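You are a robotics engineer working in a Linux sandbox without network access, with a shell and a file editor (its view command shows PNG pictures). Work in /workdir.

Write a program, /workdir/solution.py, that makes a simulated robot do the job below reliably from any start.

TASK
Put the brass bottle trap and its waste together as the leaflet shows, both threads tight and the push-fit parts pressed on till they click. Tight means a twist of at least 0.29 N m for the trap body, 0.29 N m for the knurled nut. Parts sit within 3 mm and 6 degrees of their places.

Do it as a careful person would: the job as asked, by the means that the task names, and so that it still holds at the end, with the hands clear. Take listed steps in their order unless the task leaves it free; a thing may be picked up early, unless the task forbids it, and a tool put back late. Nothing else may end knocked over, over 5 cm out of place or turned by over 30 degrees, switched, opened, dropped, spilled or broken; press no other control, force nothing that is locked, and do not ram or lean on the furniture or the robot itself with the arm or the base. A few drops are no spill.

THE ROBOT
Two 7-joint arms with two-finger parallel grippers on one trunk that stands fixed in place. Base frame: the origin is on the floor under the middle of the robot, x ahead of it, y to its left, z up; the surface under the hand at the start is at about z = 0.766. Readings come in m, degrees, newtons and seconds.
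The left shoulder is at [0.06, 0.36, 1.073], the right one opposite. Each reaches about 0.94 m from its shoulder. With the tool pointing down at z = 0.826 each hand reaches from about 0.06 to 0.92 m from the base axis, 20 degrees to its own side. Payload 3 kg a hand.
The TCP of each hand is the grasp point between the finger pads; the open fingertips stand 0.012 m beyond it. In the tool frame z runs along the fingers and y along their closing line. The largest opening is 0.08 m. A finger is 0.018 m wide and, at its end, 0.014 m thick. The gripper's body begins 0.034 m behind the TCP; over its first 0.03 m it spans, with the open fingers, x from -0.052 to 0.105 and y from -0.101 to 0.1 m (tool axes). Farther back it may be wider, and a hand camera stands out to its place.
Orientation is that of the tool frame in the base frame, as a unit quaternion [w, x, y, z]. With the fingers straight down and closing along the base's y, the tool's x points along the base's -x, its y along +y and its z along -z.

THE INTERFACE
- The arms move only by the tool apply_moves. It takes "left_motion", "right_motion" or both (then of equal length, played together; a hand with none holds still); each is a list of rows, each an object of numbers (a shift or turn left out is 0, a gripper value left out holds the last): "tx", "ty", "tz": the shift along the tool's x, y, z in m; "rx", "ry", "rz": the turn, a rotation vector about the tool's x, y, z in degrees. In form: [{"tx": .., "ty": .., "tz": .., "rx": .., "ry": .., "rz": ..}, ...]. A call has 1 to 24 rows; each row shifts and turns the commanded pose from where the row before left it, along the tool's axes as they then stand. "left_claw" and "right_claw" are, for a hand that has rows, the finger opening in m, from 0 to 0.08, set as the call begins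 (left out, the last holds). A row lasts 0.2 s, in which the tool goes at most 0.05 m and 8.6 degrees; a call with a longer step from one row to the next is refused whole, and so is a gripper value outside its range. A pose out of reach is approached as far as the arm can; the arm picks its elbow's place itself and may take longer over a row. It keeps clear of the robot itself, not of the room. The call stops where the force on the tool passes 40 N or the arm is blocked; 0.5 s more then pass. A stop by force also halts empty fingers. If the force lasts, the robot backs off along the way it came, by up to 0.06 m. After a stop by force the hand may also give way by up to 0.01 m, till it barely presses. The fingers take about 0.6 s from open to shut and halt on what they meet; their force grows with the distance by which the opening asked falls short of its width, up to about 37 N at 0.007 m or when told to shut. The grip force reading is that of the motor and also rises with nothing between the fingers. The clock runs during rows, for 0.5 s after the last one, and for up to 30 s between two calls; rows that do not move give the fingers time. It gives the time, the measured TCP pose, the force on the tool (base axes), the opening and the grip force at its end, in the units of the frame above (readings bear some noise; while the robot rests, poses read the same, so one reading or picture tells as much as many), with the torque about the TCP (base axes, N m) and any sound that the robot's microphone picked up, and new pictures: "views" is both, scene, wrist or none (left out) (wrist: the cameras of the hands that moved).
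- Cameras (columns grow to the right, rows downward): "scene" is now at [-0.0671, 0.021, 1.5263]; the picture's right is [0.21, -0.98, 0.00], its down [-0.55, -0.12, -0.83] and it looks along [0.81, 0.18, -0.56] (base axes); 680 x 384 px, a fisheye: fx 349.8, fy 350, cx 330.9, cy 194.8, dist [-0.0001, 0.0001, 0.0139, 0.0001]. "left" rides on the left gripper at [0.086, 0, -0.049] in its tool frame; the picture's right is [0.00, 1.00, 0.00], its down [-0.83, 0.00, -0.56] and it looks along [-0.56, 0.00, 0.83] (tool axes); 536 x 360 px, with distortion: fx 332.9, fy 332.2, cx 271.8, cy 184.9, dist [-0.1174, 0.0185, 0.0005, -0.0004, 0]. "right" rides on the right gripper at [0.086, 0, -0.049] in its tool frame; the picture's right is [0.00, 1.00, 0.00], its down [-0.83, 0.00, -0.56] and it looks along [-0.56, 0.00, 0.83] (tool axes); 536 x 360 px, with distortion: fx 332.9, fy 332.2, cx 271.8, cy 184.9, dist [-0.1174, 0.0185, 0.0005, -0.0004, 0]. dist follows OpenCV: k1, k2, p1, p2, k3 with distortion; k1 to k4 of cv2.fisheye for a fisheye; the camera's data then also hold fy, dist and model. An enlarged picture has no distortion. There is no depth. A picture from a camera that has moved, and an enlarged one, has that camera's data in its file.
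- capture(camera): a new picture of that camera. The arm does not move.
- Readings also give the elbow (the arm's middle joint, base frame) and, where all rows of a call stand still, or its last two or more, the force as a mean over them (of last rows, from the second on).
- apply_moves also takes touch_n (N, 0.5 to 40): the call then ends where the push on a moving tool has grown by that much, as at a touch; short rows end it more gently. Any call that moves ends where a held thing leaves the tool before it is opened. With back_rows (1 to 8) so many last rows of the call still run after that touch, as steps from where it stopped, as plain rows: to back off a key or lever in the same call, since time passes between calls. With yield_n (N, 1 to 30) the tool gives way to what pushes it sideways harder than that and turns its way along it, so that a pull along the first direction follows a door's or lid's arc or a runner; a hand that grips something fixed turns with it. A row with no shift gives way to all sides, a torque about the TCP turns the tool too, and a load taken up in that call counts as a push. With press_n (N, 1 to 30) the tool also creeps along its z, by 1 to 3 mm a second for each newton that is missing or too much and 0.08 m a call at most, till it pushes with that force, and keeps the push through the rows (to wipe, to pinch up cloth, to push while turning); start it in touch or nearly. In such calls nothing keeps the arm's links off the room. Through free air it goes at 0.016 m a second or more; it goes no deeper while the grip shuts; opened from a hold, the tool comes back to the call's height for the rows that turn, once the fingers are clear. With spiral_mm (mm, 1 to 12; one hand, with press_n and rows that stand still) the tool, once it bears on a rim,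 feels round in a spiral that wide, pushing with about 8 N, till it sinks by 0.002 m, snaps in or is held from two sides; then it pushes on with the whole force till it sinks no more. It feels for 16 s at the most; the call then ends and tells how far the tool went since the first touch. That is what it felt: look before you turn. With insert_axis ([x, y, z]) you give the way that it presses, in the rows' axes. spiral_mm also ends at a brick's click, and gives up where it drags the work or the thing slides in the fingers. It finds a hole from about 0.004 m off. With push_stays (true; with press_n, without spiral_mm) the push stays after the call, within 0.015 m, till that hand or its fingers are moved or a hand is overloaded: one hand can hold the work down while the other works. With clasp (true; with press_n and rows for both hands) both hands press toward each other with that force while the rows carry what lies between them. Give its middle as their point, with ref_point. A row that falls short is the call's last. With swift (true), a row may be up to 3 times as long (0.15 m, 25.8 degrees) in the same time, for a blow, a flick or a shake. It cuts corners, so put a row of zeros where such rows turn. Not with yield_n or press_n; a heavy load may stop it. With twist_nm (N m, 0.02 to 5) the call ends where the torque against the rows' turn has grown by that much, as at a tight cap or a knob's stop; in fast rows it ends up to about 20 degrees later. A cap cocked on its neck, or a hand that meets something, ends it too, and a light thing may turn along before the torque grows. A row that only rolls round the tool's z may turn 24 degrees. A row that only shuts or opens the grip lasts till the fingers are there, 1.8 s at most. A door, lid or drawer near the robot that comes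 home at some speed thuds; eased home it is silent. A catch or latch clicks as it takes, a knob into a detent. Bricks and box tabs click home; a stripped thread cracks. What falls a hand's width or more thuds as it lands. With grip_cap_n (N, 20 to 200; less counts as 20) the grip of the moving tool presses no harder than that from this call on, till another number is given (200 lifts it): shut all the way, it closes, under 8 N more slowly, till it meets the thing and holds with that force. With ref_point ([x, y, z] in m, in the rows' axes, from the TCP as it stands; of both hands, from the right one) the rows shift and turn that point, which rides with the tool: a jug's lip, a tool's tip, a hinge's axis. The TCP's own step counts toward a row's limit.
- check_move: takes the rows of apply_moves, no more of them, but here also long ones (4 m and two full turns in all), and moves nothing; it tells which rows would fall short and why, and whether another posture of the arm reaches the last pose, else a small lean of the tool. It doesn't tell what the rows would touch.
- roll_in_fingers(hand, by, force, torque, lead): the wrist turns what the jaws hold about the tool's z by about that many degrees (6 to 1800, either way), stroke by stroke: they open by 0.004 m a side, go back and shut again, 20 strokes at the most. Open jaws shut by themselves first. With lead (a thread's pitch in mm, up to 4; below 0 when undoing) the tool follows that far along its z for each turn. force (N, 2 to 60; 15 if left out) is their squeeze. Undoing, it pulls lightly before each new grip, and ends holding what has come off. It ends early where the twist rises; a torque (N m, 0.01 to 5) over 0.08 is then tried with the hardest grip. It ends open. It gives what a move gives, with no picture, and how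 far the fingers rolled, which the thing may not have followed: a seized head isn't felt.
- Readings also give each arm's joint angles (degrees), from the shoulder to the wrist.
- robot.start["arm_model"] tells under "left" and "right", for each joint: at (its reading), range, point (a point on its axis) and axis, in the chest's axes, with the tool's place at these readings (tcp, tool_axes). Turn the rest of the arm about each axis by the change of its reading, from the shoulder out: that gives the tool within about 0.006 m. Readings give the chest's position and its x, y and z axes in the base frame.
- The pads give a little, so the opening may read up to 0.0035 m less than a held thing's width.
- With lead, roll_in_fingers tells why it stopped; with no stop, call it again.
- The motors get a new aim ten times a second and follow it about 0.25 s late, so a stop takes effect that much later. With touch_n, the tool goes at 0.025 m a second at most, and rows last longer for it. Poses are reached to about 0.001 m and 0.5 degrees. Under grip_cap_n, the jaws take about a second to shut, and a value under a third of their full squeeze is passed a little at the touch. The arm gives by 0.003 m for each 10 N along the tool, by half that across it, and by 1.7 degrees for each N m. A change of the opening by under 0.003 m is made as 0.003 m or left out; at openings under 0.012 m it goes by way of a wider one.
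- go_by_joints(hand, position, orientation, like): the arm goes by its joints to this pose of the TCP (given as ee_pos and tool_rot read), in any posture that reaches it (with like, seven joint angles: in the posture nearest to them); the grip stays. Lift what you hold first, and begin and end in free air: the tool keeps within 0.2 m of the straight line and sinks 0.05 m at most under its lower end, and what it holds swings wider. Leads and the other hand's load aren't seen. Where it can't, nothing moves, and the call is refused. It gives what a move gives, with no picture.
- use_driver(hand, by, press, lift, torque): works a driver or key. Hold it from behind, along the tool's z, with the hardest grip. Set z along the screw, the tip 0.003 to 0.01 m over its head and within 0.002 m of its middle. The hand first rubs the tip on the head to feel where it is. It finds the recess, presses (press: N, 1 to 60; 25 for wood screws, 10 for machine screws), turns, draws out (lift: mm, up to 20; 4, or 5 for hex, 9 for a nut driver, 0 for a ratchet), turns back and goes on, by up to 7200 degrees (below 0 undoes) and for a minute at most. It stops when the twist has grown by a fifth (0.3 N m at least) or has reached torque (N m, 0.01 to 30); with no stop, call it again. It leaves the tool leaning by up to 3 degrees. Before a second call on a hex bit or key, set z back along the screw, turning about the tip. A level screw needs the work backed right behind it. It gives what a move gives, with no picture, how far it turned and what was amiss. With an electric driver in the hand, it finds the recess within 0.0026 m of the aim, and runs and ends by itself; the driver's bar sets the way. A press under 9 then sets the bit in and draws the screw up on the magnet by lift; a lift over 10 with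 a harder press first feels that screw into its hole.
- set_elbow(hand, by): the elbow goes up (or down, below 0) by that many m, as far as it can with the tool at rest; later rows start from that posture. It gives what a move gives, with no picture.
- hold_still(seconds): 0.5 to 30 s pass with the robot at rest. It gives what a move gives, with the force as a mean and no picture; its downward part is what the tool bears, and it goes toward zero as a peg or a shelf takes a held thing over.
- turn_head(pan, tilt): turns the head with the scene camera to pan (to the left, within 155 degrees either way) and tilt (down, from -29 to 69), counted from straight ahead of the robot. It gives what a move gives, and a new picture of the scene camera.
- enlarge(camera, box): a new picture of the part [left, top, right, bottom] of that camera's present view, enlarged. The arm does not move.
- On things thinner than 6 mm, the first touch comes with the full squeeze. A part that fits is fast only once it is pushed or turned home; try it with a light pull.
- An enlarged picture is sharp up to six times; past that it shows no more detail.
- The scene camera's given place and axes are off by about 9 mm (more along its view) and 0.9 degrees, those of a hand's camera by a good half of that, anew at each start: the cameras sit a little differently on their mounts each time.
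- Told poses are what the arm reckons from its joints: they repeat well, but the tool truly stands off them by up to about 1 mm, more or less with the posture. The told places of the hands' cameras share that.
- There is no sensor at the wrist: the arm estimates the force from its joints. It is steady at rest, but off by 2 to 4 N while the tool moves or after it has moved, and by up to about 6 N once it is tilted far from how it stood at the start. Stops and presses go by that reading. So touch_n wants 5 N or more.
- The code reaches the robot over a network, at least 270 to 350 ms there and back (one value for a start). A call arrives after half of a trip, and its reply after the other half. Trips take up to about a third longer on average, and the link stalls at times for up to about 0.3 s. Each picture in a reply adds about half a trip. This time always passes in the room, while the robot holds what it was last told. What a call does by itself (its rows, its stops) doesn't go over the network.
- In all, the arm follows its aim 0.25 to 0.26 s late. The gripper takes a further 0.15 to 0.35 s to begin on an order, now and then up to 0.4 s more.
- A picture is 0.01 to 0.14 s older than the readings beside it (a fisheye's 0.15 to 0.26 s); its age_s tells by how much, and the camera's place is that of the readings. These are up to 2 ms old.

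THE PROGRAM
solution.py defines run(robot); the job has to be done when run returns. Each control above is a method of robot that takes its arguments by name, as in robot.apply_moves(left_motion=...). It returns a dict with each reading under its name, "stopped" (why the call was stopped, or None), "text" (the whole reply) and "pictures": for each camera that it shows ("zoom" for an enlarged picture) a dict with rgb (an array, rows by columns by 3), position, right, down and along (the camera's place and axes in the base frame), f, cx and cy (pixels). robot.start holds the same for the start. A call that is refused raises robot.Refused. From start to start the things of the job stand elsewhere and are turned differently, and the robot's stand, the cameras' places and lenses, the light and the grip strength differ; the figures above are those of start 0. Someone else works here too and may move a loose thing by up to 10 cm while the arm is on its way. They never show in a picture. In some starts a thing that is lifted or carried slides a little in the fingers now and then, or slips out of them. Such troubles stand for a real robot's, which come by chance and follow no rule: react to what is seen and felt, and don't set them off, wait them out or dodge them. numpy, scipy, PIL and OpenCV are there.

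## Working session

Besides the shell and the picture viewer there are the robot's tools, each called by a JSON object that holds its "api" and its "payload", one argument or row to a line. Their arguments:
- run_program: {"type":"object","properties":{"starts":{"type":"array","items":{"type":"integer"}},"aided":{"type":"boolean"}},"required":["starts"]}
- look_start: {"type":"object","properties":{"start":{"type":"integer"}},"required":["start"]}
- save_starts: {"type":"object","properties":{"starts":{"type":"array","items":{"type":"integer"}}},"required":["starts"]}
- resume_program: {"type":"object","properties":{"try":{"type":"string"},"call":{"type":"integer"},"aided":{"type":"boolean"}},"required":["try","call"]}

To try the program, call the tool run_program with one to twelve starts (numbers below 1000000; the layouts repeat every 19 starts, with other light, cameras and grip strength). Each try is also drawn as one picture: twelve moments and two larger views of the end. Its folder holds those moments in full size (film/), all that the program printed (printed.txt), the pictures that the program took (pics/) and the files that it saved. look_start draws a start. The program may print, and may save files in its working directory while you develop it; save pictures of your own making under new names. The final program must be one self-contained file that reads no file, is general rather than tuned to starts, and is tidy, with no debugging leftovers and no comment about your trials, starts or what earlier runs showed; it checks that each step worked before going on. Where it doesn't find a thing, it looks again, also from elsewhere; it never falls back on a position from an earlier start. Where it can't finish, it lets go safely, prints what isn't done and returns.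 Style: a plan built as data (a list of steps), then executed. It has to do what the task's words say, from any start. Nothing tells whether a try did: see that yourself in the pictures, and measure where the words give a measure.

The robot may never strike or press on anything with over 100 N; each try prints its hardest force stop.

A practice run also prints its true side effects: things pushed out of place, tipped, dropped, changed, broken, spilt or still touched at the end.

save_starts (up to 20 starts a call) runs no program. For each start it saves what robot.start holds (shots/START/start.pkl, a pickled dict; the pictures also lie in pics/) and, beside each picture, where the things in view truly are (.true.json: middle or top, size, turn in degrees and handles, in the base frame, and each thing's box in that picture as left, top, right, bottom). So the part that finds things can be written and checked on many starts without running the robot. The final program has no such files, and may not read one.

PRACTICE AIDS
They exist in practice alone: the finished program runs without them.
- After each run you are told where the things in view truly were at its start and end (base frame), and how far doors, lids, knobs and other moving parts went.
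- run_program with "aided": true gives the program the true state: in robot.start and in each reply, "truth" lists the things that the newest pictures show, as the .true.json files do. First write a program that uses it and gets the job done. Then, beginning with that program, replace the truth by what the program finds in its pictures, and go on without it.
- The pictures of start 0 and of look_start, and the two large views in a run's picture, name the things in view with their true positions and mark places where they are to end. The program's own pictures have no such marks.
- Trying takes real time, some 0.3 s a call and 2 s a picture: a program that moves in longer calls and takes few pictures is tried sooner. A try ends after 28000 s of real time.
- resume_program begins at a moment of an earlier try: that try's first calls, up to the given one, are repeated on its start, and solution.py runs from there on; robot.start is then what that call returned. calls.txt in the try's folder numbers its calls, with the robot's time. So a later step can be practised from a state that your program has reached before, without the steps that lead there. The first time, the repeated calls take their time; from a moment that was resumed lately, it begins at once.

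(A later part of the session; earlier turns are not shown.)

```bash
cd /workdir; cat src/a_head.py src/b_parts.py src/c_vision.py
```

```text
"""Put the brass bottle trap and its waste together as the leaflet shows.

The job is the list PLAN at the end of this file. Every part is found by fitting its
outline to the camera pictures, and every arm pose is checked for reach and clearance
before the arm goes there. Lengths are in m unless marked mm, angles are in degrees,
and a pose is a 4 x 4 matrix in the base frame.
"""
import itertools
from contextlib import suppress
from dataclasses import dataclass, replace

import cv2
import numpy as np
from scipy.optimize import least_squares
from scipy.spatial.transform import Rotation

MM = 0.001
X, Y, Z = np.eye(3)


class Trouble(Exception):
    """A step did not work; it may be tried again."""


# ---------------------------------------------------------------- poses

def shift(offset):
    pose = np.eye(4)
    pose[:3, 3] = offset
    return pose


def turn(rotation, about=(0, 0, 0)):
    """The turn by a rotation vector about a point."""
    pose = np.eye(4)
    pose[:3, :3] = Rotation.from_rotvec(rotation, degrees=True).as_matrix()
    pose[:3, 3] = about - pose[:3, :3] @ about
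    return pose


def apply(pose, points):
    return (points.reshape(-1, 3) @ pose[:3, :3].T + pose[:3, 3]).reshape(points.shape)


def inverse(pose):
    return np.linalg.inv(pose)


def unit(vector):
    return vector / np.linalg.norm(vector, axis=-1, keepdims=True)


def rotation_of(pose):
    return Rotation.from_matrix(pose[:3, :3]).as_rotvec(degrees=True)


def lean_of(pose):
    return np.degrees(np.arccos(np.clip(pose[2, 2], -1, 1)))


def heading_of(vector):
    return np.degrees(np.arctan2(vector[1], vector[0]))


def wrapped(angle):
    return (angle + 180) % 360 - 180


def tool_pose(position, yaw=0.0, tilt=0.0):
    """Fingers down and the camera behind them; a tilt swings the fingers forward."""
    return shift(position) @ turn(Z * yaw) @ turn(Y * (180 - tilt))


# ---------------------------------------------------------------- the parts

def circle(radius, step):
    """Directions to points that lie a step apart on a circle."""
    angle = np.arange(0, 2 * np.pi, step / radius)
    return np.array([np.cos(angle), np.sin(angle), 0 * angle]).T


class Turned:
    """A round solid, from its section: (radius, height[, chamfer]) in mm, anticlockwise."""

    def __init__(self, section, lines=()):
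        corners = np.array([corner[:2] for corner in section], float)
        points = []
        for i, corner in enumerate(corners):
            back, on = corners[i - 1] - corner, corners[(i + 1) % len(corners)] - corner
            chamfer = section[i][2] if len(section[i]) > 2 else 0.5
            if chamfer and corner[0] and back[0] * on[1] < back[1] * on[0]:
                points += [corner + chamfer * unit(back), corner + chamfer * unit(on)]
            else:
                points.append(corner)
        points = np.array(points)
        self.section = points * MM
        self.circles = [c * MM for c in np.array([*points, *lines]) if c[0]]
        self.radius, self.height = self.section.max(axis=0)
        self.centre, self.reach = Z * self.height / 2, np.hypot(self.radius, self.height / 2)
        mask = np.zeros((int(self.height * 1e4) + 200, int(self.radius * 1e4) + 100), np.uint8)
        cv2.fillPoly(mask, [np.round(points * 10 + [0, 100]).astype(np.int32)], 1)
        self.mask = cv2.erode(mask, np.ones((3, 3))).astype(bool)
        self.field = cv2.distanceTransform(1 - mask, cv2.DIST_L2, 5) * MM / 10

    def cells(self, points):
        """The nearest cells of the section's grid, and how far off that grid the points are."""
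        across = np.sqrt(points[..., 0] ** 2 + points[..., 1] ** 2) * 1e4 + 0.5
        up = points[..., 2] * 1e4 + 100.5
        columns, rows = np.minimum(across, self.mask.shape[1] - 1), np.clip(up, 0, len(self.mask) - 1)
        return (rows.astype(int), columns.astype(int)), (across - columns, up - rows)

    def holds(self, points):
        return self.mask[self.cells(points)[0]]

    def distance(self, points):
        cells, (across, up) = self.cells(points)
        return np.sqrt(self.field[cells] ** 2 + (across ** 2 + up ** 2) * (MM / 10) ** 2)

    def skin(self, step):
        """Points all over its surface."""
        circles = []
        for one, other in zip(self.section, np.roll(self.section, -1, axis=0)):
            count = int(np.linalg.norm(other - one) / step + 0.8)
            circles += [one + (other - one) * (i + 0.5) / count for i in range(count)]
        return np.vstack([circle(radius, step) * radius + Z * height
                          for radius, height in circles if radius])

    def edges(self, eye, step):
        """Points on the circles and on the flanks seen from eye, with their tangents."""
        points, tangents = [], []
        for radius, height in self.circles:
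            ways = circle(radius, step)
            points.append(ways * radius + Z * height)
            tangents.append(ways[:, [1, 0, 2]] * [-1, 1, 0])
        for (radius, low), (other, high) in zip(self.section, np.roll(self.section, -1, axis=0)):
            if radius == other and high > low + step and np.hypot(*eye[:2]) > radius > 0:
                heights = np.arange(low + step / 2, high, step / 2)[:, None]
                for side in (1, -1):
                    angle = np.arctan2(eye[1], eye[0]) + side * np.arccos(radius / np.hypot(*eye[:2]))
                    points.append(radius * (np.cos(angle) * X + np.sin(angle) * Y) + heights * Z)
                    tangents.append(np.ones_like(heights) * Z)
        return np.vstack(points), np.vstack(tangents)


class Block:
    """A box, from its extents along x, y and z in mm."""

    def __init__(self, *extents):
        self.low, self.high = np.array(extents).T * MM
        self.centre, self.reach = (self.low + self.high) / 2, np.linalg.norm(self.high - self.low) / 2

    def holds(self, points):
        return ((points > self.low) & (points < self.high - MM / 5)).all(axis=-1)

    def distance(self, points):
        beyond = np.maximum(self.low - points, points - self.high)
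        return np.linalg.norm(np.maximum(beyond, 0), axis=-1) + np.minimum(beyond.max(axis=-1), 0)

    def skin(self, step):
        """Points all over its surface."""
        ticks = [np.linspace(a, b, int((b - a) / step) + 2) for a, b in zip(self.low, self.high)]
        points = np.array(list(itertools.product(*ticks)))
        return points[((points == self.low) | (points == self.high)).any(axis=1)]

    def edges(self, eye, step):
        """Points on the edges of its top face, with their tangents."""
        points, tangents = [], []
        for axis, way in enumerate((X, Y)):
            along = np.arange(0, self.high[axis] - self.low[axis], step)[:, None]
            points += [self.high - along * way, np.r_[self.low[:2], self.high[2]] + along * way]
            tangents += [np.ones_like(along) * way] * 2
        return np.vstack(points), np.vstack(tangents)


@dataclass(eq=False)
class Part:
    """A part of the kit. Its frame has the origin in its foot and z along its axis. Sizes in mm."""
    name: str
    shape: Turned
    colour: str
    seat: float = 0         # height of its foot over the board in the finished trap
    pinch: float = 0        # height at which the fingers take it
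    width: float = 0        # its width there
    tips: float = 0         # height under which the fingertips may not reach
    wall: float = 0         # for a soft ring, which is taken by its wall: the wall's radius
    ledge: tuple = (0, 0)   # to press it down: the fingers' opening and the height they bear on
    pedestal: float = 0     # height of the pedestal it is laid out on
    rests: tuple = ()       # leans at which it can come to rest other than upright
    reversible: bool = False
    extras: tuple = ()      # pieces that are not round about its axis, each a shape and a pose

    def solids(self, pose):
        return [(self.shape, pose)] + [(shape, pose @ place) for shape, place in self.extras]

    def middle(self, pose):
        return apply(pose, self.shape.centre)

    def resting(self, lean, heading):
        """Its pose when it lies on the plane z = 0 with its middle over the origin."""
        pose = turn(Z * heading) @ turn(Y * lean) @ shift(-self.shape.centre)
        return shift(-Z * self.lowest(pose)) @ pose

    def lowest(self, pose):
        return pose[2, 3] + (self.shape.section @ [-np.hypot(*pose[:2, 2]), pose[2, 2]]).min()

    def highest(self, pose):
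        return pose[2, 3] + (self.shape.section @ [np.hypot(*pose[:2, 2]), pose[2, 2]]).max()


def ring(inner, outer, height, mouth=0.9):
    return Turned([(inner, 0, mouth), (outer, 0), (outer, height), (inner, height)])


STAND = Block((-55, 55), (-55, 55), (0, 9.8))
BOTTLE = Part(
    "bottle", Turned([(0, 9.8), (32.6, 9.8, 0), (32.6, 26.5), (26.7, 26.5), (26.7, 66.2), (21, 66.2),
                      (21, 72.5), (21.7, 72.5, 0), (21.7, 83), (18.8, 83, 1), (18.8, 26, 0), (0, 26)],
                     lines=[(26.7, 61.8), (18.8, 65.4)]),
    "brass", extras=[(STAND, np.eye(4))])
BLACK_SEAL = Part(
    "black seal", ring(22.3, 26.7, 5), "dark",
    seat=66, pinch=4, width=4.9, tips=2.8, wall=23.6, ledge=(45.4, 5), pedestal=8)
BODY = Part(
    "trap body", Turned([(22.3, 0), (26.7, 0), (26.7, 52), (20.4, 52), (20.4, 66), (16.2, 66, 1.3),
                         (16.2, 12, 0), (22.3, 12)], lines=[(26.7, 13), (26.7, 48.5)]),
    "brass", seat=71, pinch=61, width=40.8, tips=54.5, ledge=(28, 66),
    extras=[(ring(13, 15.5, 36, 0.5), shift([0.0215, 0, 0.0315]) @ turn(Y * 90))])
TUBE = Part(
    "inlet tube", Turned([(15, 0, 0), (15.7, 0, 0.3), (15.7, 110, 0.3), (15, 110, 0)]), "brass",
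    seat=93, pinch=100, width=31.4, tips=70, ledge=(18, 110), rests=(90,), reversible=True)
WASHER = Part(
    "blue washer", ring(16.3, 20.1, 6.8, 0.8), "blue",
    seat=137, pinch=4, width=39.4, tips=0.8, ledge=(33.4, 7), pedestal=8)
NUT = Part(
    "knurled nut", Turned([(20.9, 0), (24.7, 0), (24.7, 19), (16.3, 19, 0.9), (16.3, 16, 0),
                           (20.9, 16)]),
    "brass", seat=128, pinch=11, width=49.4, tips=3.5, ledge=(36, 19), rests=(90,))
WASTE = Part(
    "waste body", Turned([(16.2, 0), (19.3, 0), (19.3, 40), (28.7, 40), (28.7, 44), (19.6, 44),
                          (19.6, 50), (16.7, 50, 0.7), (16.7, 38), (9.7, 38), (9.7, 16, 0), (16.2, 16)],
                         lines=[(19.3, 16), (19.3, 18.5)]),
    "brass", seat=187, pinch=42, width=57.4, tips=28, ledge=(24, 50), rests=(77,))
WHITE_SEAL = Part(
    "white seal", ring(20.1, 28.7, 6), "white",
    seat=231, pinch=5, width=8.9, tips=2.8, wall=23.6, ledge=(42, 6), pedestal=8)
FLANGE = Part(
    "flange", Turned([(13.7, 0), (16.4, 0), (16.4, 12), (28.7, 12), (28.7, 18, 1), (13.7, 18, 1)]),
    "brass", seat=225, pinch=15, width=57.4, tips=6, ledge=(28, 18), rests=(44,))
CATCHER = Part(
    "hair catcher", Turned([(0, 0), (13.2, 0), (13.2, 14), (11.5, 14, 0), (11.5, 2), (6, 2), (6, 36),
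                            (0, 36)]),
    "dark", seat=225, pinch=31, width=12, tips=21, ledge=(0, 36), rests=(108,))
DOME = Part(
    "dome", Turned([(6.4, 0), (10.4, 0), (10.4, 10), (27.2, 10), (27.2, 14.5, 0), (0, 17), (0, 10),
                    (6.4, 10)]),
    "brass", seat=251, pinch=12, width=53.8, tips=3, ledge=(0, 17), rests=(31,))


# ---------------------------------------------------------------- seeing

BINS = 12
# A colour is a range of blue over red (1 for grey) and a range of brightness (1 for the median).
COLOURS = {"brass": ((0, 0.5), (0, 9)), "blue": ((1.5, 99), (0, 9)),
           "white": ((0.8, 1.25), (1.1, 9)), "dark": ((0.7, 1.5), (0, 0.7))}
# On the trap the parts mirror and shade each other.
COLOURS_ON_TRAP = {"brass": ((0, 0.8), (0, 9)), "blue": ((1.5, 99), (0, 9)),
                   "white": ((0.8, 1.25), (0.7, 9)), "dark": ((0, 1.5), (0, 0.6))}


class View:
    """An enlarged picture, with the pose of its camera and that camera's blue over red for grey."""

    def __init__(self, picture, correction, grey):
        self.rgb = picture["rgb"]
        self.grey = grey
        self.told = camera_pose(picture)
        self.camera = self.told @ correction
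        self.f = picture["f"]
        self.centre = np.array([picture["cx"], picture["cy"]])
        self.size = np.array(self.rgb.shape[1::-1])
        self.maps = {}

    @property
    def eye(self):
        return self.camera[:3, 3]

    def project(self, points):
        local = apply(inverse(self.camera), points)
        return self.centre + self.f * local[..., :2] / np.maximum(local[..., 2:], MM)

    def shows(self, points):
        pixels = self.project(points)
        return ((pixels > 2) & (pixels < self.size - 3)).all(axis=-1)

    def coloured(self, colour, table=COLOURS):
        """The mask of the pixels of a colour."""
        image = cv2.GaussianBlur(self.rgb.astype(np.float32) + 3, (0, 0), 1)
        tint, light = image[..., 2] / image[..., 0] / self.grey, image[..., 0] / np.median(image[..., 0])
        (cold, warm), (dim, bright) = table[colour]
        return ((tint > cold) & (tint < warm) & (light > dim) & (light < bright)).astype(np.uint8)

    def share(self, mask, points):
        """The share of the points (along the last axis but one) that fall on the mask."""
        pixels = np.clip(np.round(self.project(points)), 0, self.size - 1).astype(int)
        return (mask[pixels[..., 1], pixels[..., 0]] * self.shows(points)).sum(axis=-1) / max(1, points.shape[-2])

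    def blank(self, mask, solids):
        """Clear the mask where the solids stand."""
        for shape, pose in solids:
            pixels = self.project(apply(pose, shape.skin(shape.reach / 8)))
            cv2.fillConvexPoly(mask, cv2.convexHull(np.clip(pixels, -2e4, 2e4).astype(np.int32)), 0)

    def edge_maps(self, blur):
        """For each edge direction, how clearly each pixel shows such an edge; stacked."""
        if blur not in self.maps:
            image = cv2.GaussianBlur(np.log(self.rgb.astype(np.float32) + 25), (0, 0), blur)
            gx, gy = cv2.Sobel(image, -1, 1, 0) / 8, cv2.Sobel(image, -1, 0, 1) / 8
            xx, xy, yy = (gx * gx).sum(2), (gx * gy).sum(2), (gy * gy).sum(2)
            energy = xx + yy + 1e-9
            weight = np.sqrt(energy) / (np.sqrt(energy) + 0.024 / blur ** 0.8)
            angles = np.arange(BINS) * np.pi / BINS
            self.maps[blur] = np.vstack([
                weight * cv2.pow((c * c * xx + 2 * c * s * xy + s * s * yy) / energy, 6)
                for c, s in np.c_[np.cos(angles), np.sin(angles)].astype(np.float32)])
        return self.maps[blur]

    def agreement(self, pixels, normals, blur):
        """How well each of several outlines (rows of pixels) lies on edges, from 0 to 1."""
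        layer = np.round(np.arctan2(normals[:, 1], normals[:, 0]) * BINS / np.pi) % BINS
        height = len(self.rgb)
        rows = np.clip(pixels[..., 1], 0, height - 1) + (layer * height).astype(np.float32)
        return np.concatenate([
            cv2.remap(self.edge_maps(blur), np.ascontiguousarray(pixels[i:i + 30000, :, 0]),
                      rows[i:i + 30000], cv2.INTER_LINEAR).mean(axis=1)
            for i in range(0, len(rows), 30000)])


def camera_pose(picture):
    pose = shift(picture["position"])
    axes = np.array([picture["right"], picture["down"], picture["along"]]).T
    pose[:3, :3] = Rotation.from_matrix(axes).as_matrix()
    return pose


def unhidden(view, points, solids):
    """Which of the points none of the solids hides from the camera."""
    seen = np.ones(len(points), bool)
    for shape, pose in solids:
        local = apply(inverse(pose), points)
        ways = unit(apply(inverse(pose), view.eye) - local)
        nearest = ((shape.centre - local) * ways).sum(axis=1)
        chord = shape.reach ** 2 + nearest ** 2 - ((shape.centre - local) ** 2).sum(axis=1)
        for offset in (0, 1.2 * MM, 0.6 * MM, 1.8 * MM):
            rays = seen & (chord > 0)
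            first = np.maximum(nearest[rays] - np.sqrt(chord[rays]), 0.5 * MM) + offset
            steps = (first + np.arange(0, 2 * shape.reach, 2.4 * MM)[:, None]).astype(np.float32)
            probes = local[rays].T.astype(np.float32)[:, None] + steps * ways[rays].T.astype(np.float32)[:, None]
            seen[rays] = ~shape.holds(np.moveaxis(probes, 0, -1)).any(axis=0)
    return seen


def outline(view, part, pose, blockers, gap):
    """The part's visible edge points, about gap pixels apart, and their normals in the picture."""
    step = gap * np.linalg.norm(part.middle(pose) - view.eye) / view.f
    points, tangents = [], []
    for shape, place in part.solids(pose):
        local, ways = shape.edges(apply(inverse(place), view.eye), step)
        points.append(apply(place, local))
        tangents.append(ways @ place[:3, :3].T)
    points, tangents = np.vstack(points), np.vstack(tangents)
    seen = view.shows(points)
    seen[seen] = unhidden(view, points[seen], part.solids(pose) + list(blockers))
    points, tangents = points[seen], tangents[seen]
    ways = view.project(points + 1e-4 * tangents) - view.project(points)
    return points, unit(ways[:, ::-1] * [-1, 1] + 1e-9)


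def slide(way, span):
    """A freedom of a fit: a shift along a direction, by up to span either way."""
    return np.r_[way, 0, 0, 0], span


def swing(axis, span, lever=np.zeros(3)):
    """A freedom of a fit: a turn about an axis, from which a lever leads to the part's middle."""
    return np.r_[np.cross(np.radians(axis), lever), axis], span


def level(span):
    return [slide(X, span), slide(Y, span)]


def leaning(span):
    return [swing(X, span), swing(Y, span)]


def search(view, part, pose, freedoms, blur, blockers=(), rounds=0):
    """The best pose on a grid over the freedoms, then refined in so many rounds; with its score."""
    points, normals = outline(view, part, pose, blockers, 3 + 1.5 * blur)
    if len(points) < 25:
        return 0.0, pose
    twists = np.array([twist for twist, _ in freedoms])
    middle = part.middle(pose)
    speeds = twists[:, None, :3] + np.cross(np.radians(twists[:, None, 3:]), points - middle)
    pixels = view.project(points)
    slopes = (view.project(points + 1e-5 * speeds) - pixels) / 1e-5
    steps = 0.9 * blur / np.sqrt(((slopes * normals).sum(axis=2) ** 2).mean(axis=1) + 1e-6)
    counts = [int(span / step + 0.5) for (_, span), step in zip(freedoms, steps)]
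    grid = np.stack(np.meshgrid(*[np.arange(-n, n + 1) for n in counts]), -1).reshape(-1, len(counts))
    around = np.array(list(itertools.product((0, -1, 1), repeat=len(counts))))
    limits = np.array([span for _, span in freedoms]) + 2 * steps
    flat = slopes.reshape(len(counts), -1).astype(np.float32)
    best = np.zeros(len(counts))
    for _ in range(rounds + 1):
        trials = np.clip(best + grid * steps, -limits, limits)
        moved = (trials.astype(np.float32) @ flat).reshape(len(trials), -1, 2) + pixels.astype(np.float32)
        scores = view.agreement(moved, normals, blur) - 0.015 * ((trials / limits) ** 2).sum(axis=1)
        if not grid[scores.argmax()].any() or grid is not around:
            steps = steps / 2
        best, grid = trials[scores.argmax()], around
    twist = best @ twists
    return float(scores.max()), shift(twist[:3]) @ turn(twist[3:], middle) @ pose


def scale_of(view, part, point):
    """Half the size of the part at a point, in pixels."""
    return view.f * part.shape.reach / np.linalg.norm(point - view.eye)


def blurs_for(view, part, point):
    scale = scale_of(view, part, point)
    return (4, 2) if scale > 80 else (2,) if scale > 40 else (1.2,)


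def fit(view, part, pose, freedoms, blockers=()):
    """Fit the part's outline to the picture, from coarse to fine. Gives the score and the pose."""
    for blur in blurs_for(view, part, part.middle(pose)):
        _, pose = search(view, part, pose, freedoms, blur, blockers, rounds=6)
        freedoms = [(twist, span / 6) for twist, span in freedoms]
    return search(view, part, pose, freedoms, 1.2, blockers, rounds=10)


def better(likely, possible):
    """Of two fits the likely one, unless the other is clearly better."""
    return possible if possible[0] > likely[0] + 0.06 else likely


def evidence(view, part, score, pose, blockers=()):
    """How much speaks for a fit: one that accounts for more edges counts for more."""
    return (score - 0.25) * len(outline(view, part, pose, blockers, 6)[0])


def scan(view, part, spots, mask):
    """Fits of the part, upright or at rest on its side, at those spots where the mask suits it."""
    gaps = cv2.distanceTransform(1 - mask, cv2.DIST_L2, 3)
    middles = spots + Z * part.shape.height / 3
    spots = spots[view.share(gaps < scale_of(view, part, spots.mean(axis=0)), middles[:, None]) > 0]
    if not len(spots):
        return []
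    rough, skin = [], np.vstack([apply(pose, shape.skin(part.shape.reach / 6))
                                 for shape, pose in part.solids(np.eye(4)) if shape is not STAND])
    for lean in (0, *part.rests):
        for heading in range(0, 360, 20) if lean or part.extras else [0]:
            rest = part.resting(lean, heading)
            sample = shift(spots.mean(axis=0)) @ rest
            seen = apply(rest, skin[unhidden(view, apply(sample, skin), part.solids(sample))])
            seen = seen[::len(seen) // 30 + 1]
            fills = view.share(gaps < 1.5, spots[:, None] + seen[::5])
            fills[fills > 0.3] = view.share(gaps < 1.5, spots[fills > 0.3, None] + seen)
            for i in peaks(spots, fills):
                blur = blurs_for(view, part, spots[i])[0]
                score, pose = search(view, part, shift(spots[i]) @ rest, level(0.008), blur)
                if score * fills[i] > 0.25:
                    rough.append((evidence(view, part, score * fills[i], pose), fills[i], pose))
    hits = []
    for _, fill, pose in sorted(rough, key=lambda hit: -hit[0]):
        if len(hits) < 8 and not any(agree(part, pose, other, 0.02, 35) for _, other in hits):
            score, pose = fit(view, part, pose, lying_freely(part, pose, 0.004))
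            hits.append((score * fill ** 0.5, pose))
    return sorted(hits, key=lambda hit: -evidence(view, part, *hit))


def agree(part, one, other, distance, angle=11):
    """Whether two poses of a part are alike."""
    ways = (0, 2) if part.extras else (2,)
    return (np.linalg.norm(part.middle(one) - part.middle(other)) < distance
            and all(one[:3, way] @ other[:3, way] > np.cos(np.radians(angle)) for way in ways))


def lying_freely(part, pose, span):
    """The freedoms of a part that rests on a level surface."""
    return level(span) + ([swing(Z, 12)] if lean_of(pose) > 10 or part.extras else [])


def peaks(spots, fills):
    """The indices of the best filled spots, well apart from each other."""
    fills = fills.copy()
    while fills.max() > 0.6:
        best = fills.argmax()
        fills[np.linalg.norm(spots - spots[best], axis=1) < 0.03] = 0
        yield best


def calibrate(sightings, guess):
    """A camera's error on its mount and the place of a point, from sightings of that point.

    A sighting is the told pose of the camera and where the point was seen in its frame.
    """
    def correction(unknowns):
        return shift(unknowns[:3] * MM) @ turn(unknowns[3:6])

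    def misses(unknowns):
        point = guess + unknowns[6:] * MM
        rows = [unknowns[:3] / 30, unknowns[3:6] / 3]
        for told, seen in sightings:
            miss = (apply(inverse(told @ correction(unknowns)), point) - seen) / MM
            rows.append(miss - 0.7 * unit(seen) * (miss @ unit(seen)))
        return np.concatenate(rows)

    result = least_squares(misses, np.zeros(9))
    return correction(result.x), guess + result.x[6:] * MM, abs(result.fun[6:]).max() * MM
```

```bash
cd /workdir; cat src/d_room.py src/e_hand.py
```

```text
# ---------------------------------------------------------------- the room and the arms

COUNTER_HEIGHT = 0.766
# In the kit's frame: the origin is on the board under the bottle, x points at the leaflet.
COUNTER = Block((-355, 350), (-385, 900), (-800, -9))
BOARD = Block((-100, 210), (-370, 210), (-9, 0))
LEAFLET = Block((0, 100), (-370, 50), (0, 306)), shift(X * 0.0945) @ turn(Y * 12.8)
JUG = Turned([(0, 0), (62, 0), (62, 138), (0, 138)]), shift([0.272, 0.24, 0])
KEEP_OUT = [
    Block((-90, 350), (228, 900), (-9, 38)),       # small toiletries beside the board
    Block((-150, 350), (295, 900), (-9, 60)),
    Block((100, 350), (300, 900), (-9, 275)),      # tall bottles
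    Block((250, 350), (-385, 900), (-9, 120)),     # glasses behind the board
    Block((190, 350), (-24, 900), (535, 1500)),    # wall cupboard
    Block((350, 900), (-900, 900), (-800, 1500)),  # walls
    Block((-900, 900), (-900, -685), (-800, 1500))]
TRUNK = Block((-300, 110), (-170, 170), (0, 1650))

# In the tool's frame.
FINGERTIP = 0.012
HAND_BODY = np.vstack([block.skin(0.013) for block in (
    Block((-22, 22), (-102, 102), (-100, -34)), Block((-32, 32), (-65, 65), (-105, -50)),
    Block((-52, -32), (-18, 18), (-100, -48)), Block((66, 106), (-20, 20), (-69, -30)))])


def fingers(opening):
    """The two fingers at an opening, as solids in the tool's frame."""
    return [(block, turn(Z * side) @ shift(Y * opening / 2)) for side in (0, 180) for block in (
        Block((-9, 9), (0, 15.5), (3, 12)), Block((-9, 9), (0, 20), (-8, 3)),
        Block((-10.5, 10.5), (0, 27), (-34, -8)))]


def hand_balls(opening, load=None):
    """The hand and what it holds, as bunches of points in the tool's frame with a margin for each."""
    groups = [(HAND_BODY, 4 * MM)]
    groups += [(apply(pose, block.skin(0.01)), MM / 2) for block, pose in fingers(opening)]
    if load:
        groups += [(apply(pose, shape.skin(0.012)), 2 * MM) for shape, pose in load[0].solids(load[1])]
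    balls = np.vstack([np.c_[points, np.full(len(points), margin)] for points, margin in groups])
    bunches = [np.resize(balls, (len(balls) // 32 * 32 + 32, 4))]
    while len(bunches) < 32:
        bunches = [half for bunch in bunches
                   for half in np.split(bunch[bunch[:, np.ptp(bunch, axis=0).argmax()].argsort()], 2)]
    return np.array(bunches)[..., :3], np.array(bunches)[..., 3]


class Room:
    """Where the kit and its parts are, and what the arms have to keep clear of."""

    def __init__(self, kit):
        self.kit = kit
        self.loose = {}
        self.fitted = {BOTTLE: np.eye(4)}

    def pose_of(self, part):
        return self.kit @ self.fitted[part] if part in self.fitted else self.loose[part]

    def on_axis(self, height, heading=0.0):
        """The pose of an upright part on the trap's axis, with its foot at a height in mm."""
        return self.kit @ shift(Z * height * MM) @ turn(Z * heading)

    def height_of(self, pose):
        return (pose[2, 3] - self.kit[2, 3]) / MM

    def heading_of(self, pose):
        return heading_of(self.kit[:3, :3].T @ pose[:3, 0])

    def stack(self, but=None):
        return [solid for part in self.fitted if part is not but
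                for solid in part.solids(self.pose_of(part))]

    def ground(self, points):
        """The points on the stand, the board or the counter that lie under these points."""
        local = apply(inverse(self.kit), points)
        local[..., 2] = COUNTER.high[2]
        for block in (BOARD, STAND):
            over = ((local > block.low) & (local < block.high))[..., :2].all(axis=-1)
            local[..., 2] = np.where(over, block.high[2], local[..., 2])
        return apply(self.kit, local)

    def spots(self):
        """A grid of the places where a loose part can be."""
        local = np.mgrid[-0.34:0.22:0.004, -0.38:0.33:0.004, 0:1].reshape(3, -1).T
        block, pose = LEAFLET
        return self.ground(apply(self.kit, local[block.distance(apply(inverse(pose), local)) > 0.008]))

    def solids(self, snug):
        """All solids, each with whether the hand may come close to it."""
        yield from ((block, self.kit, True) for block in (COUNTER, BOARD))
        yield from ((block, self.kit, False) for block in KEEP_OUT)
        yield from ((shape, self.kit @ pose, False) for shape, pose in (LEAFLET, JUG))
        yield TRUNK, np.eye(4), False
        for part in (*self.fitted, *self.loose):
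            yield from ((*solid, part in snug) for solid in part.solids(self.pose_of(part)))

    def clearance(self, points, margins, snug=(), enough=0.04):
        """The least free gap round each set of balls; close work counts only where it touches."""
        least = np.full(points.shape[:-2], enough)
        margins, centres = np.broadcast_to(margins, points.shape[:-1]), points.mean(axis=-2)
        reach = (np.linalg.norm(points - centres[..., None, :], axis=-1) + margins).max(axis=-1)
        for shape, pose, close in self.solids(snug):
            near = shape.distance(apply(inverse(pose), centres)) < reach + np.maximum(least, 0) * (not close)
            gaps = (shape.distance(apply(inverse(pose), points[near])) - margins[near]).min(axis=-1)
            least[near] = np.minimum(least[near], np.where(close & (gaps >= 0), enough, gaps))
        return least

    def hand_clearance(self, poses, balls, snug=()):
        """The least free gap round a hand in each of the poses."""
        poses = poses[..., None, :, :]
        points = balls[0] @ np.swapaxes(poses[..., :3, :3], -1, -2) + poses[..., None, :3, 3]
        return self.clearance(points, balls[1], snug, 0.02).min(axis=-1)

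    def gaps(self, arm, postures, balls):
        """The least free gap round an arm and its hand in each posture."""
        tools = arm.forward(postures.reshape(-1, 7))[0].reshape(*postures.shape[:-1], 4, 4)
        return np.minimum(self.hand_clearance(tools, balls), self.clearance(arm.balls(postures), arm.RADII))


class Arm:
    """The kinematics of one arm, for many postures (rows of joint angles) at once."""

    RADII = np.array([75, 75, 75, 70, 60, 50, 70, 65, 65, 65, 58]) * MM
    EASY = np.array([15, 10, 0, 105, 0, 65, -20])

    def __init__(self, model, chest):
        self.zero = np.array(model["at"])
        self.low, self.high = np.array(model["range"]).T
        self.points = apply(chest, np.array(model["point"]))
        self.axes = unit(np.array(model["axis"])) @ chest[:3, :3].T
        self.tool = shift(model["tcp"])
        self.tool[:3, :3] = Rotation.from_matrix(np.array(model["tool_axes"]).T).as_matrix()
        self.tool = chest @ self.tool
        spread = np.array([60, 45, 75, 45, 120, 55, 130]) * np.random.default_rng(0).uniform(-1, 1, (24, 7))
        spread[:3, :6], spread[:3, 6] = 0, (-110, 0, 80)
        self.seeds = self.EASY + spread

    def forward(self, joints):
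        """The tool's pose, and a point on and the direction of each joint's axis."""
        turned, moved = np.eye(3) * np.ones((len(joints), 1, 1)), np.zeros((len(joints), 3))
        points, axes = [], []
        for point, axis, angle in zip(self.points, self.axes, (joints - self.zero).T):
            points.append(turned @ point + moved)
            axes.append(turned @ axis)
            turned = turned @ Rotation.from_rotvec(angle[:, None] * axis, degrees=True).as_matrix()
            moved = points[-1] - turned @ point
        chain = np.eye(4) * np.ones((len(joints), 1, 1))
        chain[:, :3, :3], chain[:, :3, 3] = turned, moved
        return chain @ self.tool, np.stack(points, axis=1), np.stack(axes, axis=1)

    def solve(self, goals, joints, rounds):
        """The postures nearest to the given ones that reach the goals, and whether they do."""
        joints, off = joints.copy(), np.ones(len(joints), bool)
        for _ in range(rounds):
            tools, points, axes = self.forward(joints[off])
            turns = Rotation.from_matrix(goals[off, :3, :3] @ np.swapaxes(tools[:, :3, :3], 1, 2))
            misses = np.c_[goals[off, :3, 3] - tools[:, :3, 3], turns.as_rotvec() / 4]
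            slopes = np.concatenate([np.cross(axes, tools[:, None, :3, 3] - points), axes / 4], axis=2)
            weights = np.linalg.solve(np.swapaxes(slopes, 1, 2) @ slopes + 3e-4 * np.eye(6), misses[..., None])
            steps = np.degrees(slopes @ weights)[..., 0]
            steps /= np.maximum(1, abs(steps).max(axis=1, keepdims=True) / 17)
            joints[off] = np.clip(joints[off] + steps, self.low, self.high)
            off[off] = np.linalg.norm(misses, axis=1) > MM
            if not off.any():
                break
        return joints, ~off

    def follow(self, paths, joints, rounds=14):
        """The postures along each path of poses, and whether the whole path is reached."""
        postures, reached = [], True
        for goals in np.swapaxes(paths, 0, 1):
            joints, there = self.solve(goals, joints, 14 if postures else rounds)
            postures.append(joints)
            reached = reached & there
        return np.stack(postures, axis=1), reached

    def play(self, postures):
        """How far the joints stay from their stops."""
        return np.minimum(postures - self.low, self.high - postures).min(axis=-1)

    def balls(self, postures):
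        """The middles of the balls of RADII that cover the links from the elbow on."""
        tools, points, axes = self.forward(postures.reshape(-1, 7))
        elbow, wrist, side, back = points[:, 3], points[:, 4], axes[:, 5], -tools[:, :3, 2]
        up = axes[:, 4] * np.sign(((elbow - wrist) * axes[:, 4]).sum(axis=1, keepdims=True))
        balls = [points[:, 2], elbow + 0.04 * axes[:, 3], elbow - 0.04 * axes[:, 3], wrist + 0.25 * up,
                 wrist + 0.17 * up + 0.05 * side, wrist + 0.09 * up + 0.08 * side, wrist + 0.075 * side,
                 wrist - 0.01 * side, *(tools[:, :3, 3] + back * way for way in (0.232, 0.167, 0.125))]
        return np.stack(balls, axis=1).reshape(*postures.shape[:-1], -1, 3)


@dataclass
class Option:
    """A way of doing something: the tool's poses, its cost and, once solved, the first posture."""
    cost: float
    path: list
    joints: np.ndarray = None


def best_option(room, arm, options, balls, snug=(), limit=np.inf):
    """The cheapest option under the limit that the arm can follow with room to spare, or None."""
    options = [option for option in options if option.cost < limit]
    if not options:
        return None
    paths = np.array([option.path for option in options])
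    gaps = room.hand_clearance(paths, balls, snug).min(axis=1)
    costs = np.array([option.cost for option in options]) + 2.5 * np.clip(1 - gaps / 0.02, 0, 1) ** 2
    order = [i for i in np.argsort(costs) if gaps[i] >= 0]
    best = None
    while order and costs[order[0]] < limit:
        batch, order = np.repeat(order[:8], len(arm.seeds)), order[8:]
        seeds = np.resize(arm.seeds, (len(batch), 7))
        postures, reached = arm.follow(paths[batch], seeds, rounds=35)
        play = arm.play(postures).min(axis=1)
        gap = room.clearance(arm.balls(postures), arm.RADII).min(axis=1)
        totals = (costs[batch] + 3 * np.clip(1 - play / 30, 0, 1) + 1.5 * np.clip(1 - gap / 0.04, 0, 1)
                  + (((postures - arm.EASY) / (arm.high - arm.low)) ** 2).sum(axis=2).mean(axis=1))
        smooth = abs(np.diff(postures[..., :6], axis=1)).max(axis=(1, 2), initial=0) < 50
        totals[~(reached & smooth & (play > 8) & (gap > 0))] = np.inf
        i = totals.argmin()
        if totals[i] < limit:
            limit = totals[i]
            best = Option(limit, options[batch[i]].path, postures[i, 0])
    return best


def clear_routes(room, arm, joints, start, goal, goal_joints, balls):
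    """Routes between two poses, the lowest first: straight up, across by joints, straight down.

    A route is given as the two ends of its crossing and the posture at the second one.
    """
    low = min(start[2, 3], goal[2, 3])
    lifts = np.array([[-back * room.kit[:3, 0] + Z * max(0, low + rise - end[2, 3]) for end in (start, goal)]
                      for back in (0, 0.08) for rise in (0, 0.03, 0.06, 0.1, 0.15, 0.2, 0.26, 0.32)])
    legs, usable = [], True
    for end, posture, ways in ((start, joints, lifts[:, 0]), (goal, goal_joints, lifts[:, 1])):
        paths = np.array([[shift(way * share) @ end for share in np.linspace(0, 1, 5)] for way in ways])
        postures, reached = arm.follow(paths, np.tile(posture, (len(ways), 1)))
        usable = usable & reached & (arm.play(postures[:, -1]) > min(8, arm.play(posture) - 1))
        legs.append(postures)
    crossing = np.linspace(legs[0][:, -1], legs[1][:, -1], 22, axis=1)
    postures = np.concatenate([legs[0], crossing, legs[1][:, ::-1]], axis=1)
    gaps = room.gaps(arm, postures, balls)
    wanted = np.minimum(0.015, np.linspace(gaps[:, 0], gaps[:, -1], gaps.shape[1], axis=1) - 2 * MM)
    wanted[:, :5], wanted[:, -5:] = np.minimum(0.002, gaps[:, :1] - MM), np.minimum(0.002, gaps[:, -1:] - MM)
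    usable = usable & (gaps > np.minimum(wanted, 0.004)).all(axis=1)
    order = np.argsort(np.maximum(wanted - gaps, 0).max(axis=1), kind="stable")
    return [(shift(lifts[i, 0]) @ start, shift(lifts[i, 1]) @ goal, legs[1][i, -1]) for i in order if usable[i]]


# ---------------------------------------------------------------- cameras and hands

ROW = "tx", "ty", "tz", "rx", "ry", "rz"


class Camera:
    def __init__(self, robot, name):
        self.robot, self.name = robot, name
        self.lens = robot.start["pictures"][name]
        image = self.lens["rgb"] + 3.0
        self.grey = np.percentile(image[..., 2] / image[..., 0], 70)
        self.correction = np.eye(4)

    def look(self, pose, points):
        """An enlarged picture of the points, from the camera at a pose."""
        local = apply(inverse(pose), points)
        across = np.hypot(local[:, :1], local[:, 1:2]) + 1e-9
        reach = np.minimum(np.arctan2(across, local[:, 2:]), 1.2)
        if self.lens["model"] != "fisheye":
            reach = reach + reach ** 3 / 4
        pixels = [self.lens["cx"], self.lens["cy"]] + self.lens["f"] * reach * local[:, :2] / across
        size = np.array(self.lens["rgb"].shape[1::-1])
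        low = np.clip(pixels.min(axis=0), 0, size - 60)
        high = np.clip(pixels.max(axis=0), low + 60, size)
        reply = self.robot.enlarge(camera=self.name, box=[int(edge) for edge in (*low, *high)])
        return View(reply["pictures"]["zoom"], self.correction, self.grey)


class Hand:
    """One arm with its gripper and camera. It keeps track of the pose last asked of it."""

    def __init__(self, robot, side, sounds):
        self.robot, self.side, self.sounds, self.reply = robot, side, sounds, robot.start
        chest = shift(robot.start["chest position"])
        chest[:3, :3] = np.array(robot.start["chest axes"]).T
        self.arm = Arm(robot.start["arm_model"][side], chest)
        self.camera = Camera(robot, side)
        self.mount = inverse(self.measured) @ camera_pose(self.camera.lens)
        self.rest = tool_pose([0.33, 0.41 if side == "left" else -0.41, 1.08])
        self.pose = self.measured
        self.opening = self.reading("gripper_width")
        self.load = None

    def reading(self, name):
        return np.array(self.reply[f"{self.side}_{name}"], float)

    @property
    def measured(self):
        pose = shift(self.reading("ee_pos"))
        pose[:3, :3] = Rotation.from_quat(np.roll(self.reading("tool_rot"), -1)).as_matrix()
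        return pose

    @property
    def yaw(self):
        return wrapped(heading_of(self.pose[:3, 1]) - 90)

    @property
    def joints(self):
        return self.reading("joint angles")

    def solids(self):
        """The fingers, and the part between them, as things that hide others."""
        held = self.load[0].solids(self.load[1]) if self.load else []
        return [(shape, self.measured @ pose) for shape, pose in fingers(self.reading("gripper_width")) + held]

    def balls(self):
        return hand_balls(self.reading("gripper_width"), self.load)

    def look(self, centres, radius):
        """An enlarged picture of one or more points and what lies within a radius of them."""
        camera = self.measured @ self.mount
        around = radius * circle(1, 0.3) @ camera[:3, :3].T
        return self.camera.look(camera, np.vstack([centre + around for centre in np.atleast_2d(centres)]))

    def note(self, reply, goal, any_stop=False):
        """Take in the reply to a move. Tells whether a guard ended it; other stops are trouble."""
        self.reply, stop = reply, reply["stopped"] or ""
        self.sounds += [line for line in reply["text"].splitlines() if line.startswith("heard")]
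        way, measured = goal[:3, 3] - self.pose[:3, 3], self.measured
        if "row's line" in stop and way.any():
            goal = shift(unit(way) * (unit(way) @ (measured - goal)[:3, 3])) @ goal
        elif stop or np.linalg.norm((measured - goal)[:3, 3]) > 0.015:
            goal = measured
        self.pose = goal
        if self.load and ("left the tool" in stop or self.reading("gripper_width") < self.load[0].width * MM / 3):
            self.load = None
            raise Trouble("it slipped out of the fingers")
        if stop and "asked" not in stop and not any_stop:
            raise Trouble(f"the {self.side} hand was stopped: {stop}")
        return bool(stop)

    def play(self, poses, **options):
        """Go through the poses, one row each. Tells whether a guard ended the move."""
        for first in range(0, len(poses), 24):
            rows, goal = [], self.pose
            for pose in poses[first:first + 24]:
                step = inverse(goal) @ pose
                way, rotation = step[:3, 3].round(4), rotation_of(step).round(1)
                rows.append(dict(zip(ROW, np.r_[way, rotation].tolist())))
                goal = goal @ shift(way) @ turn(rotation)
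            reply = self.robot.apply_moves(**{f"{self.side}_motion": rows}, **options)
            if self.note(reply, goal, "spiral_mm" in options):
                return True
        return False

    def glide(self, goal, step=0.04, **options):
        """Go straight to a pose, in rows of at most a step."""
        way, rotation = (goal - self.pose)[:3, 3], rotation_of(goal @ inverse(self.pose))
        count = int(max(np.linalg.norm(way) / step, np.linalg.norm(rotation) / 8)) + 1
        return self.play([shift(way * share) @ turn(rotation * share, self.pose[:3, 3]) @ self.pose
                          for share in np.arange(1, count + 1) / count], **options)

    def feel(self, goal, force, step=0.002):
        """Go toward a pose till something resists with a force. Tells whether something did."""
        before = None
        while self.glide(goal, step, touch_n=force):
            if before is not None and np.linalg.norm(self.measured[:3, 3] - before) < MM:
                return True
            before = self.measured[:3, 3]
        return False

    def swing_to(self, goal, joints):
        """Go to a pose by the joints."""
        rotation = np.roll(Rotation.from_matrix(goal[:3, :3]).as_quat(), 1)
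        self.note(self.robot.go_by_joints(hand=self.side, position=goal[:3, 3].tolist(),
                                          orientation=rotation.tolist(), like=joints.tolist()), goal)

    def open(self, width):
        self.load = None
        if abs(width - self.opening) > MM:
            self.opening = width
            self.play([self.pose], **{f"{self.side}_claw": float(width)})

    def shut(self, force=200):
        """Shut the fingers, and give the width of what they hold."""
        self.opening = 0.0
        self.play([self.pose], grip_cap_n=force, **{f"{self.side}_claw": 0.0})
        return float(self.reading("gripper_width"))
```

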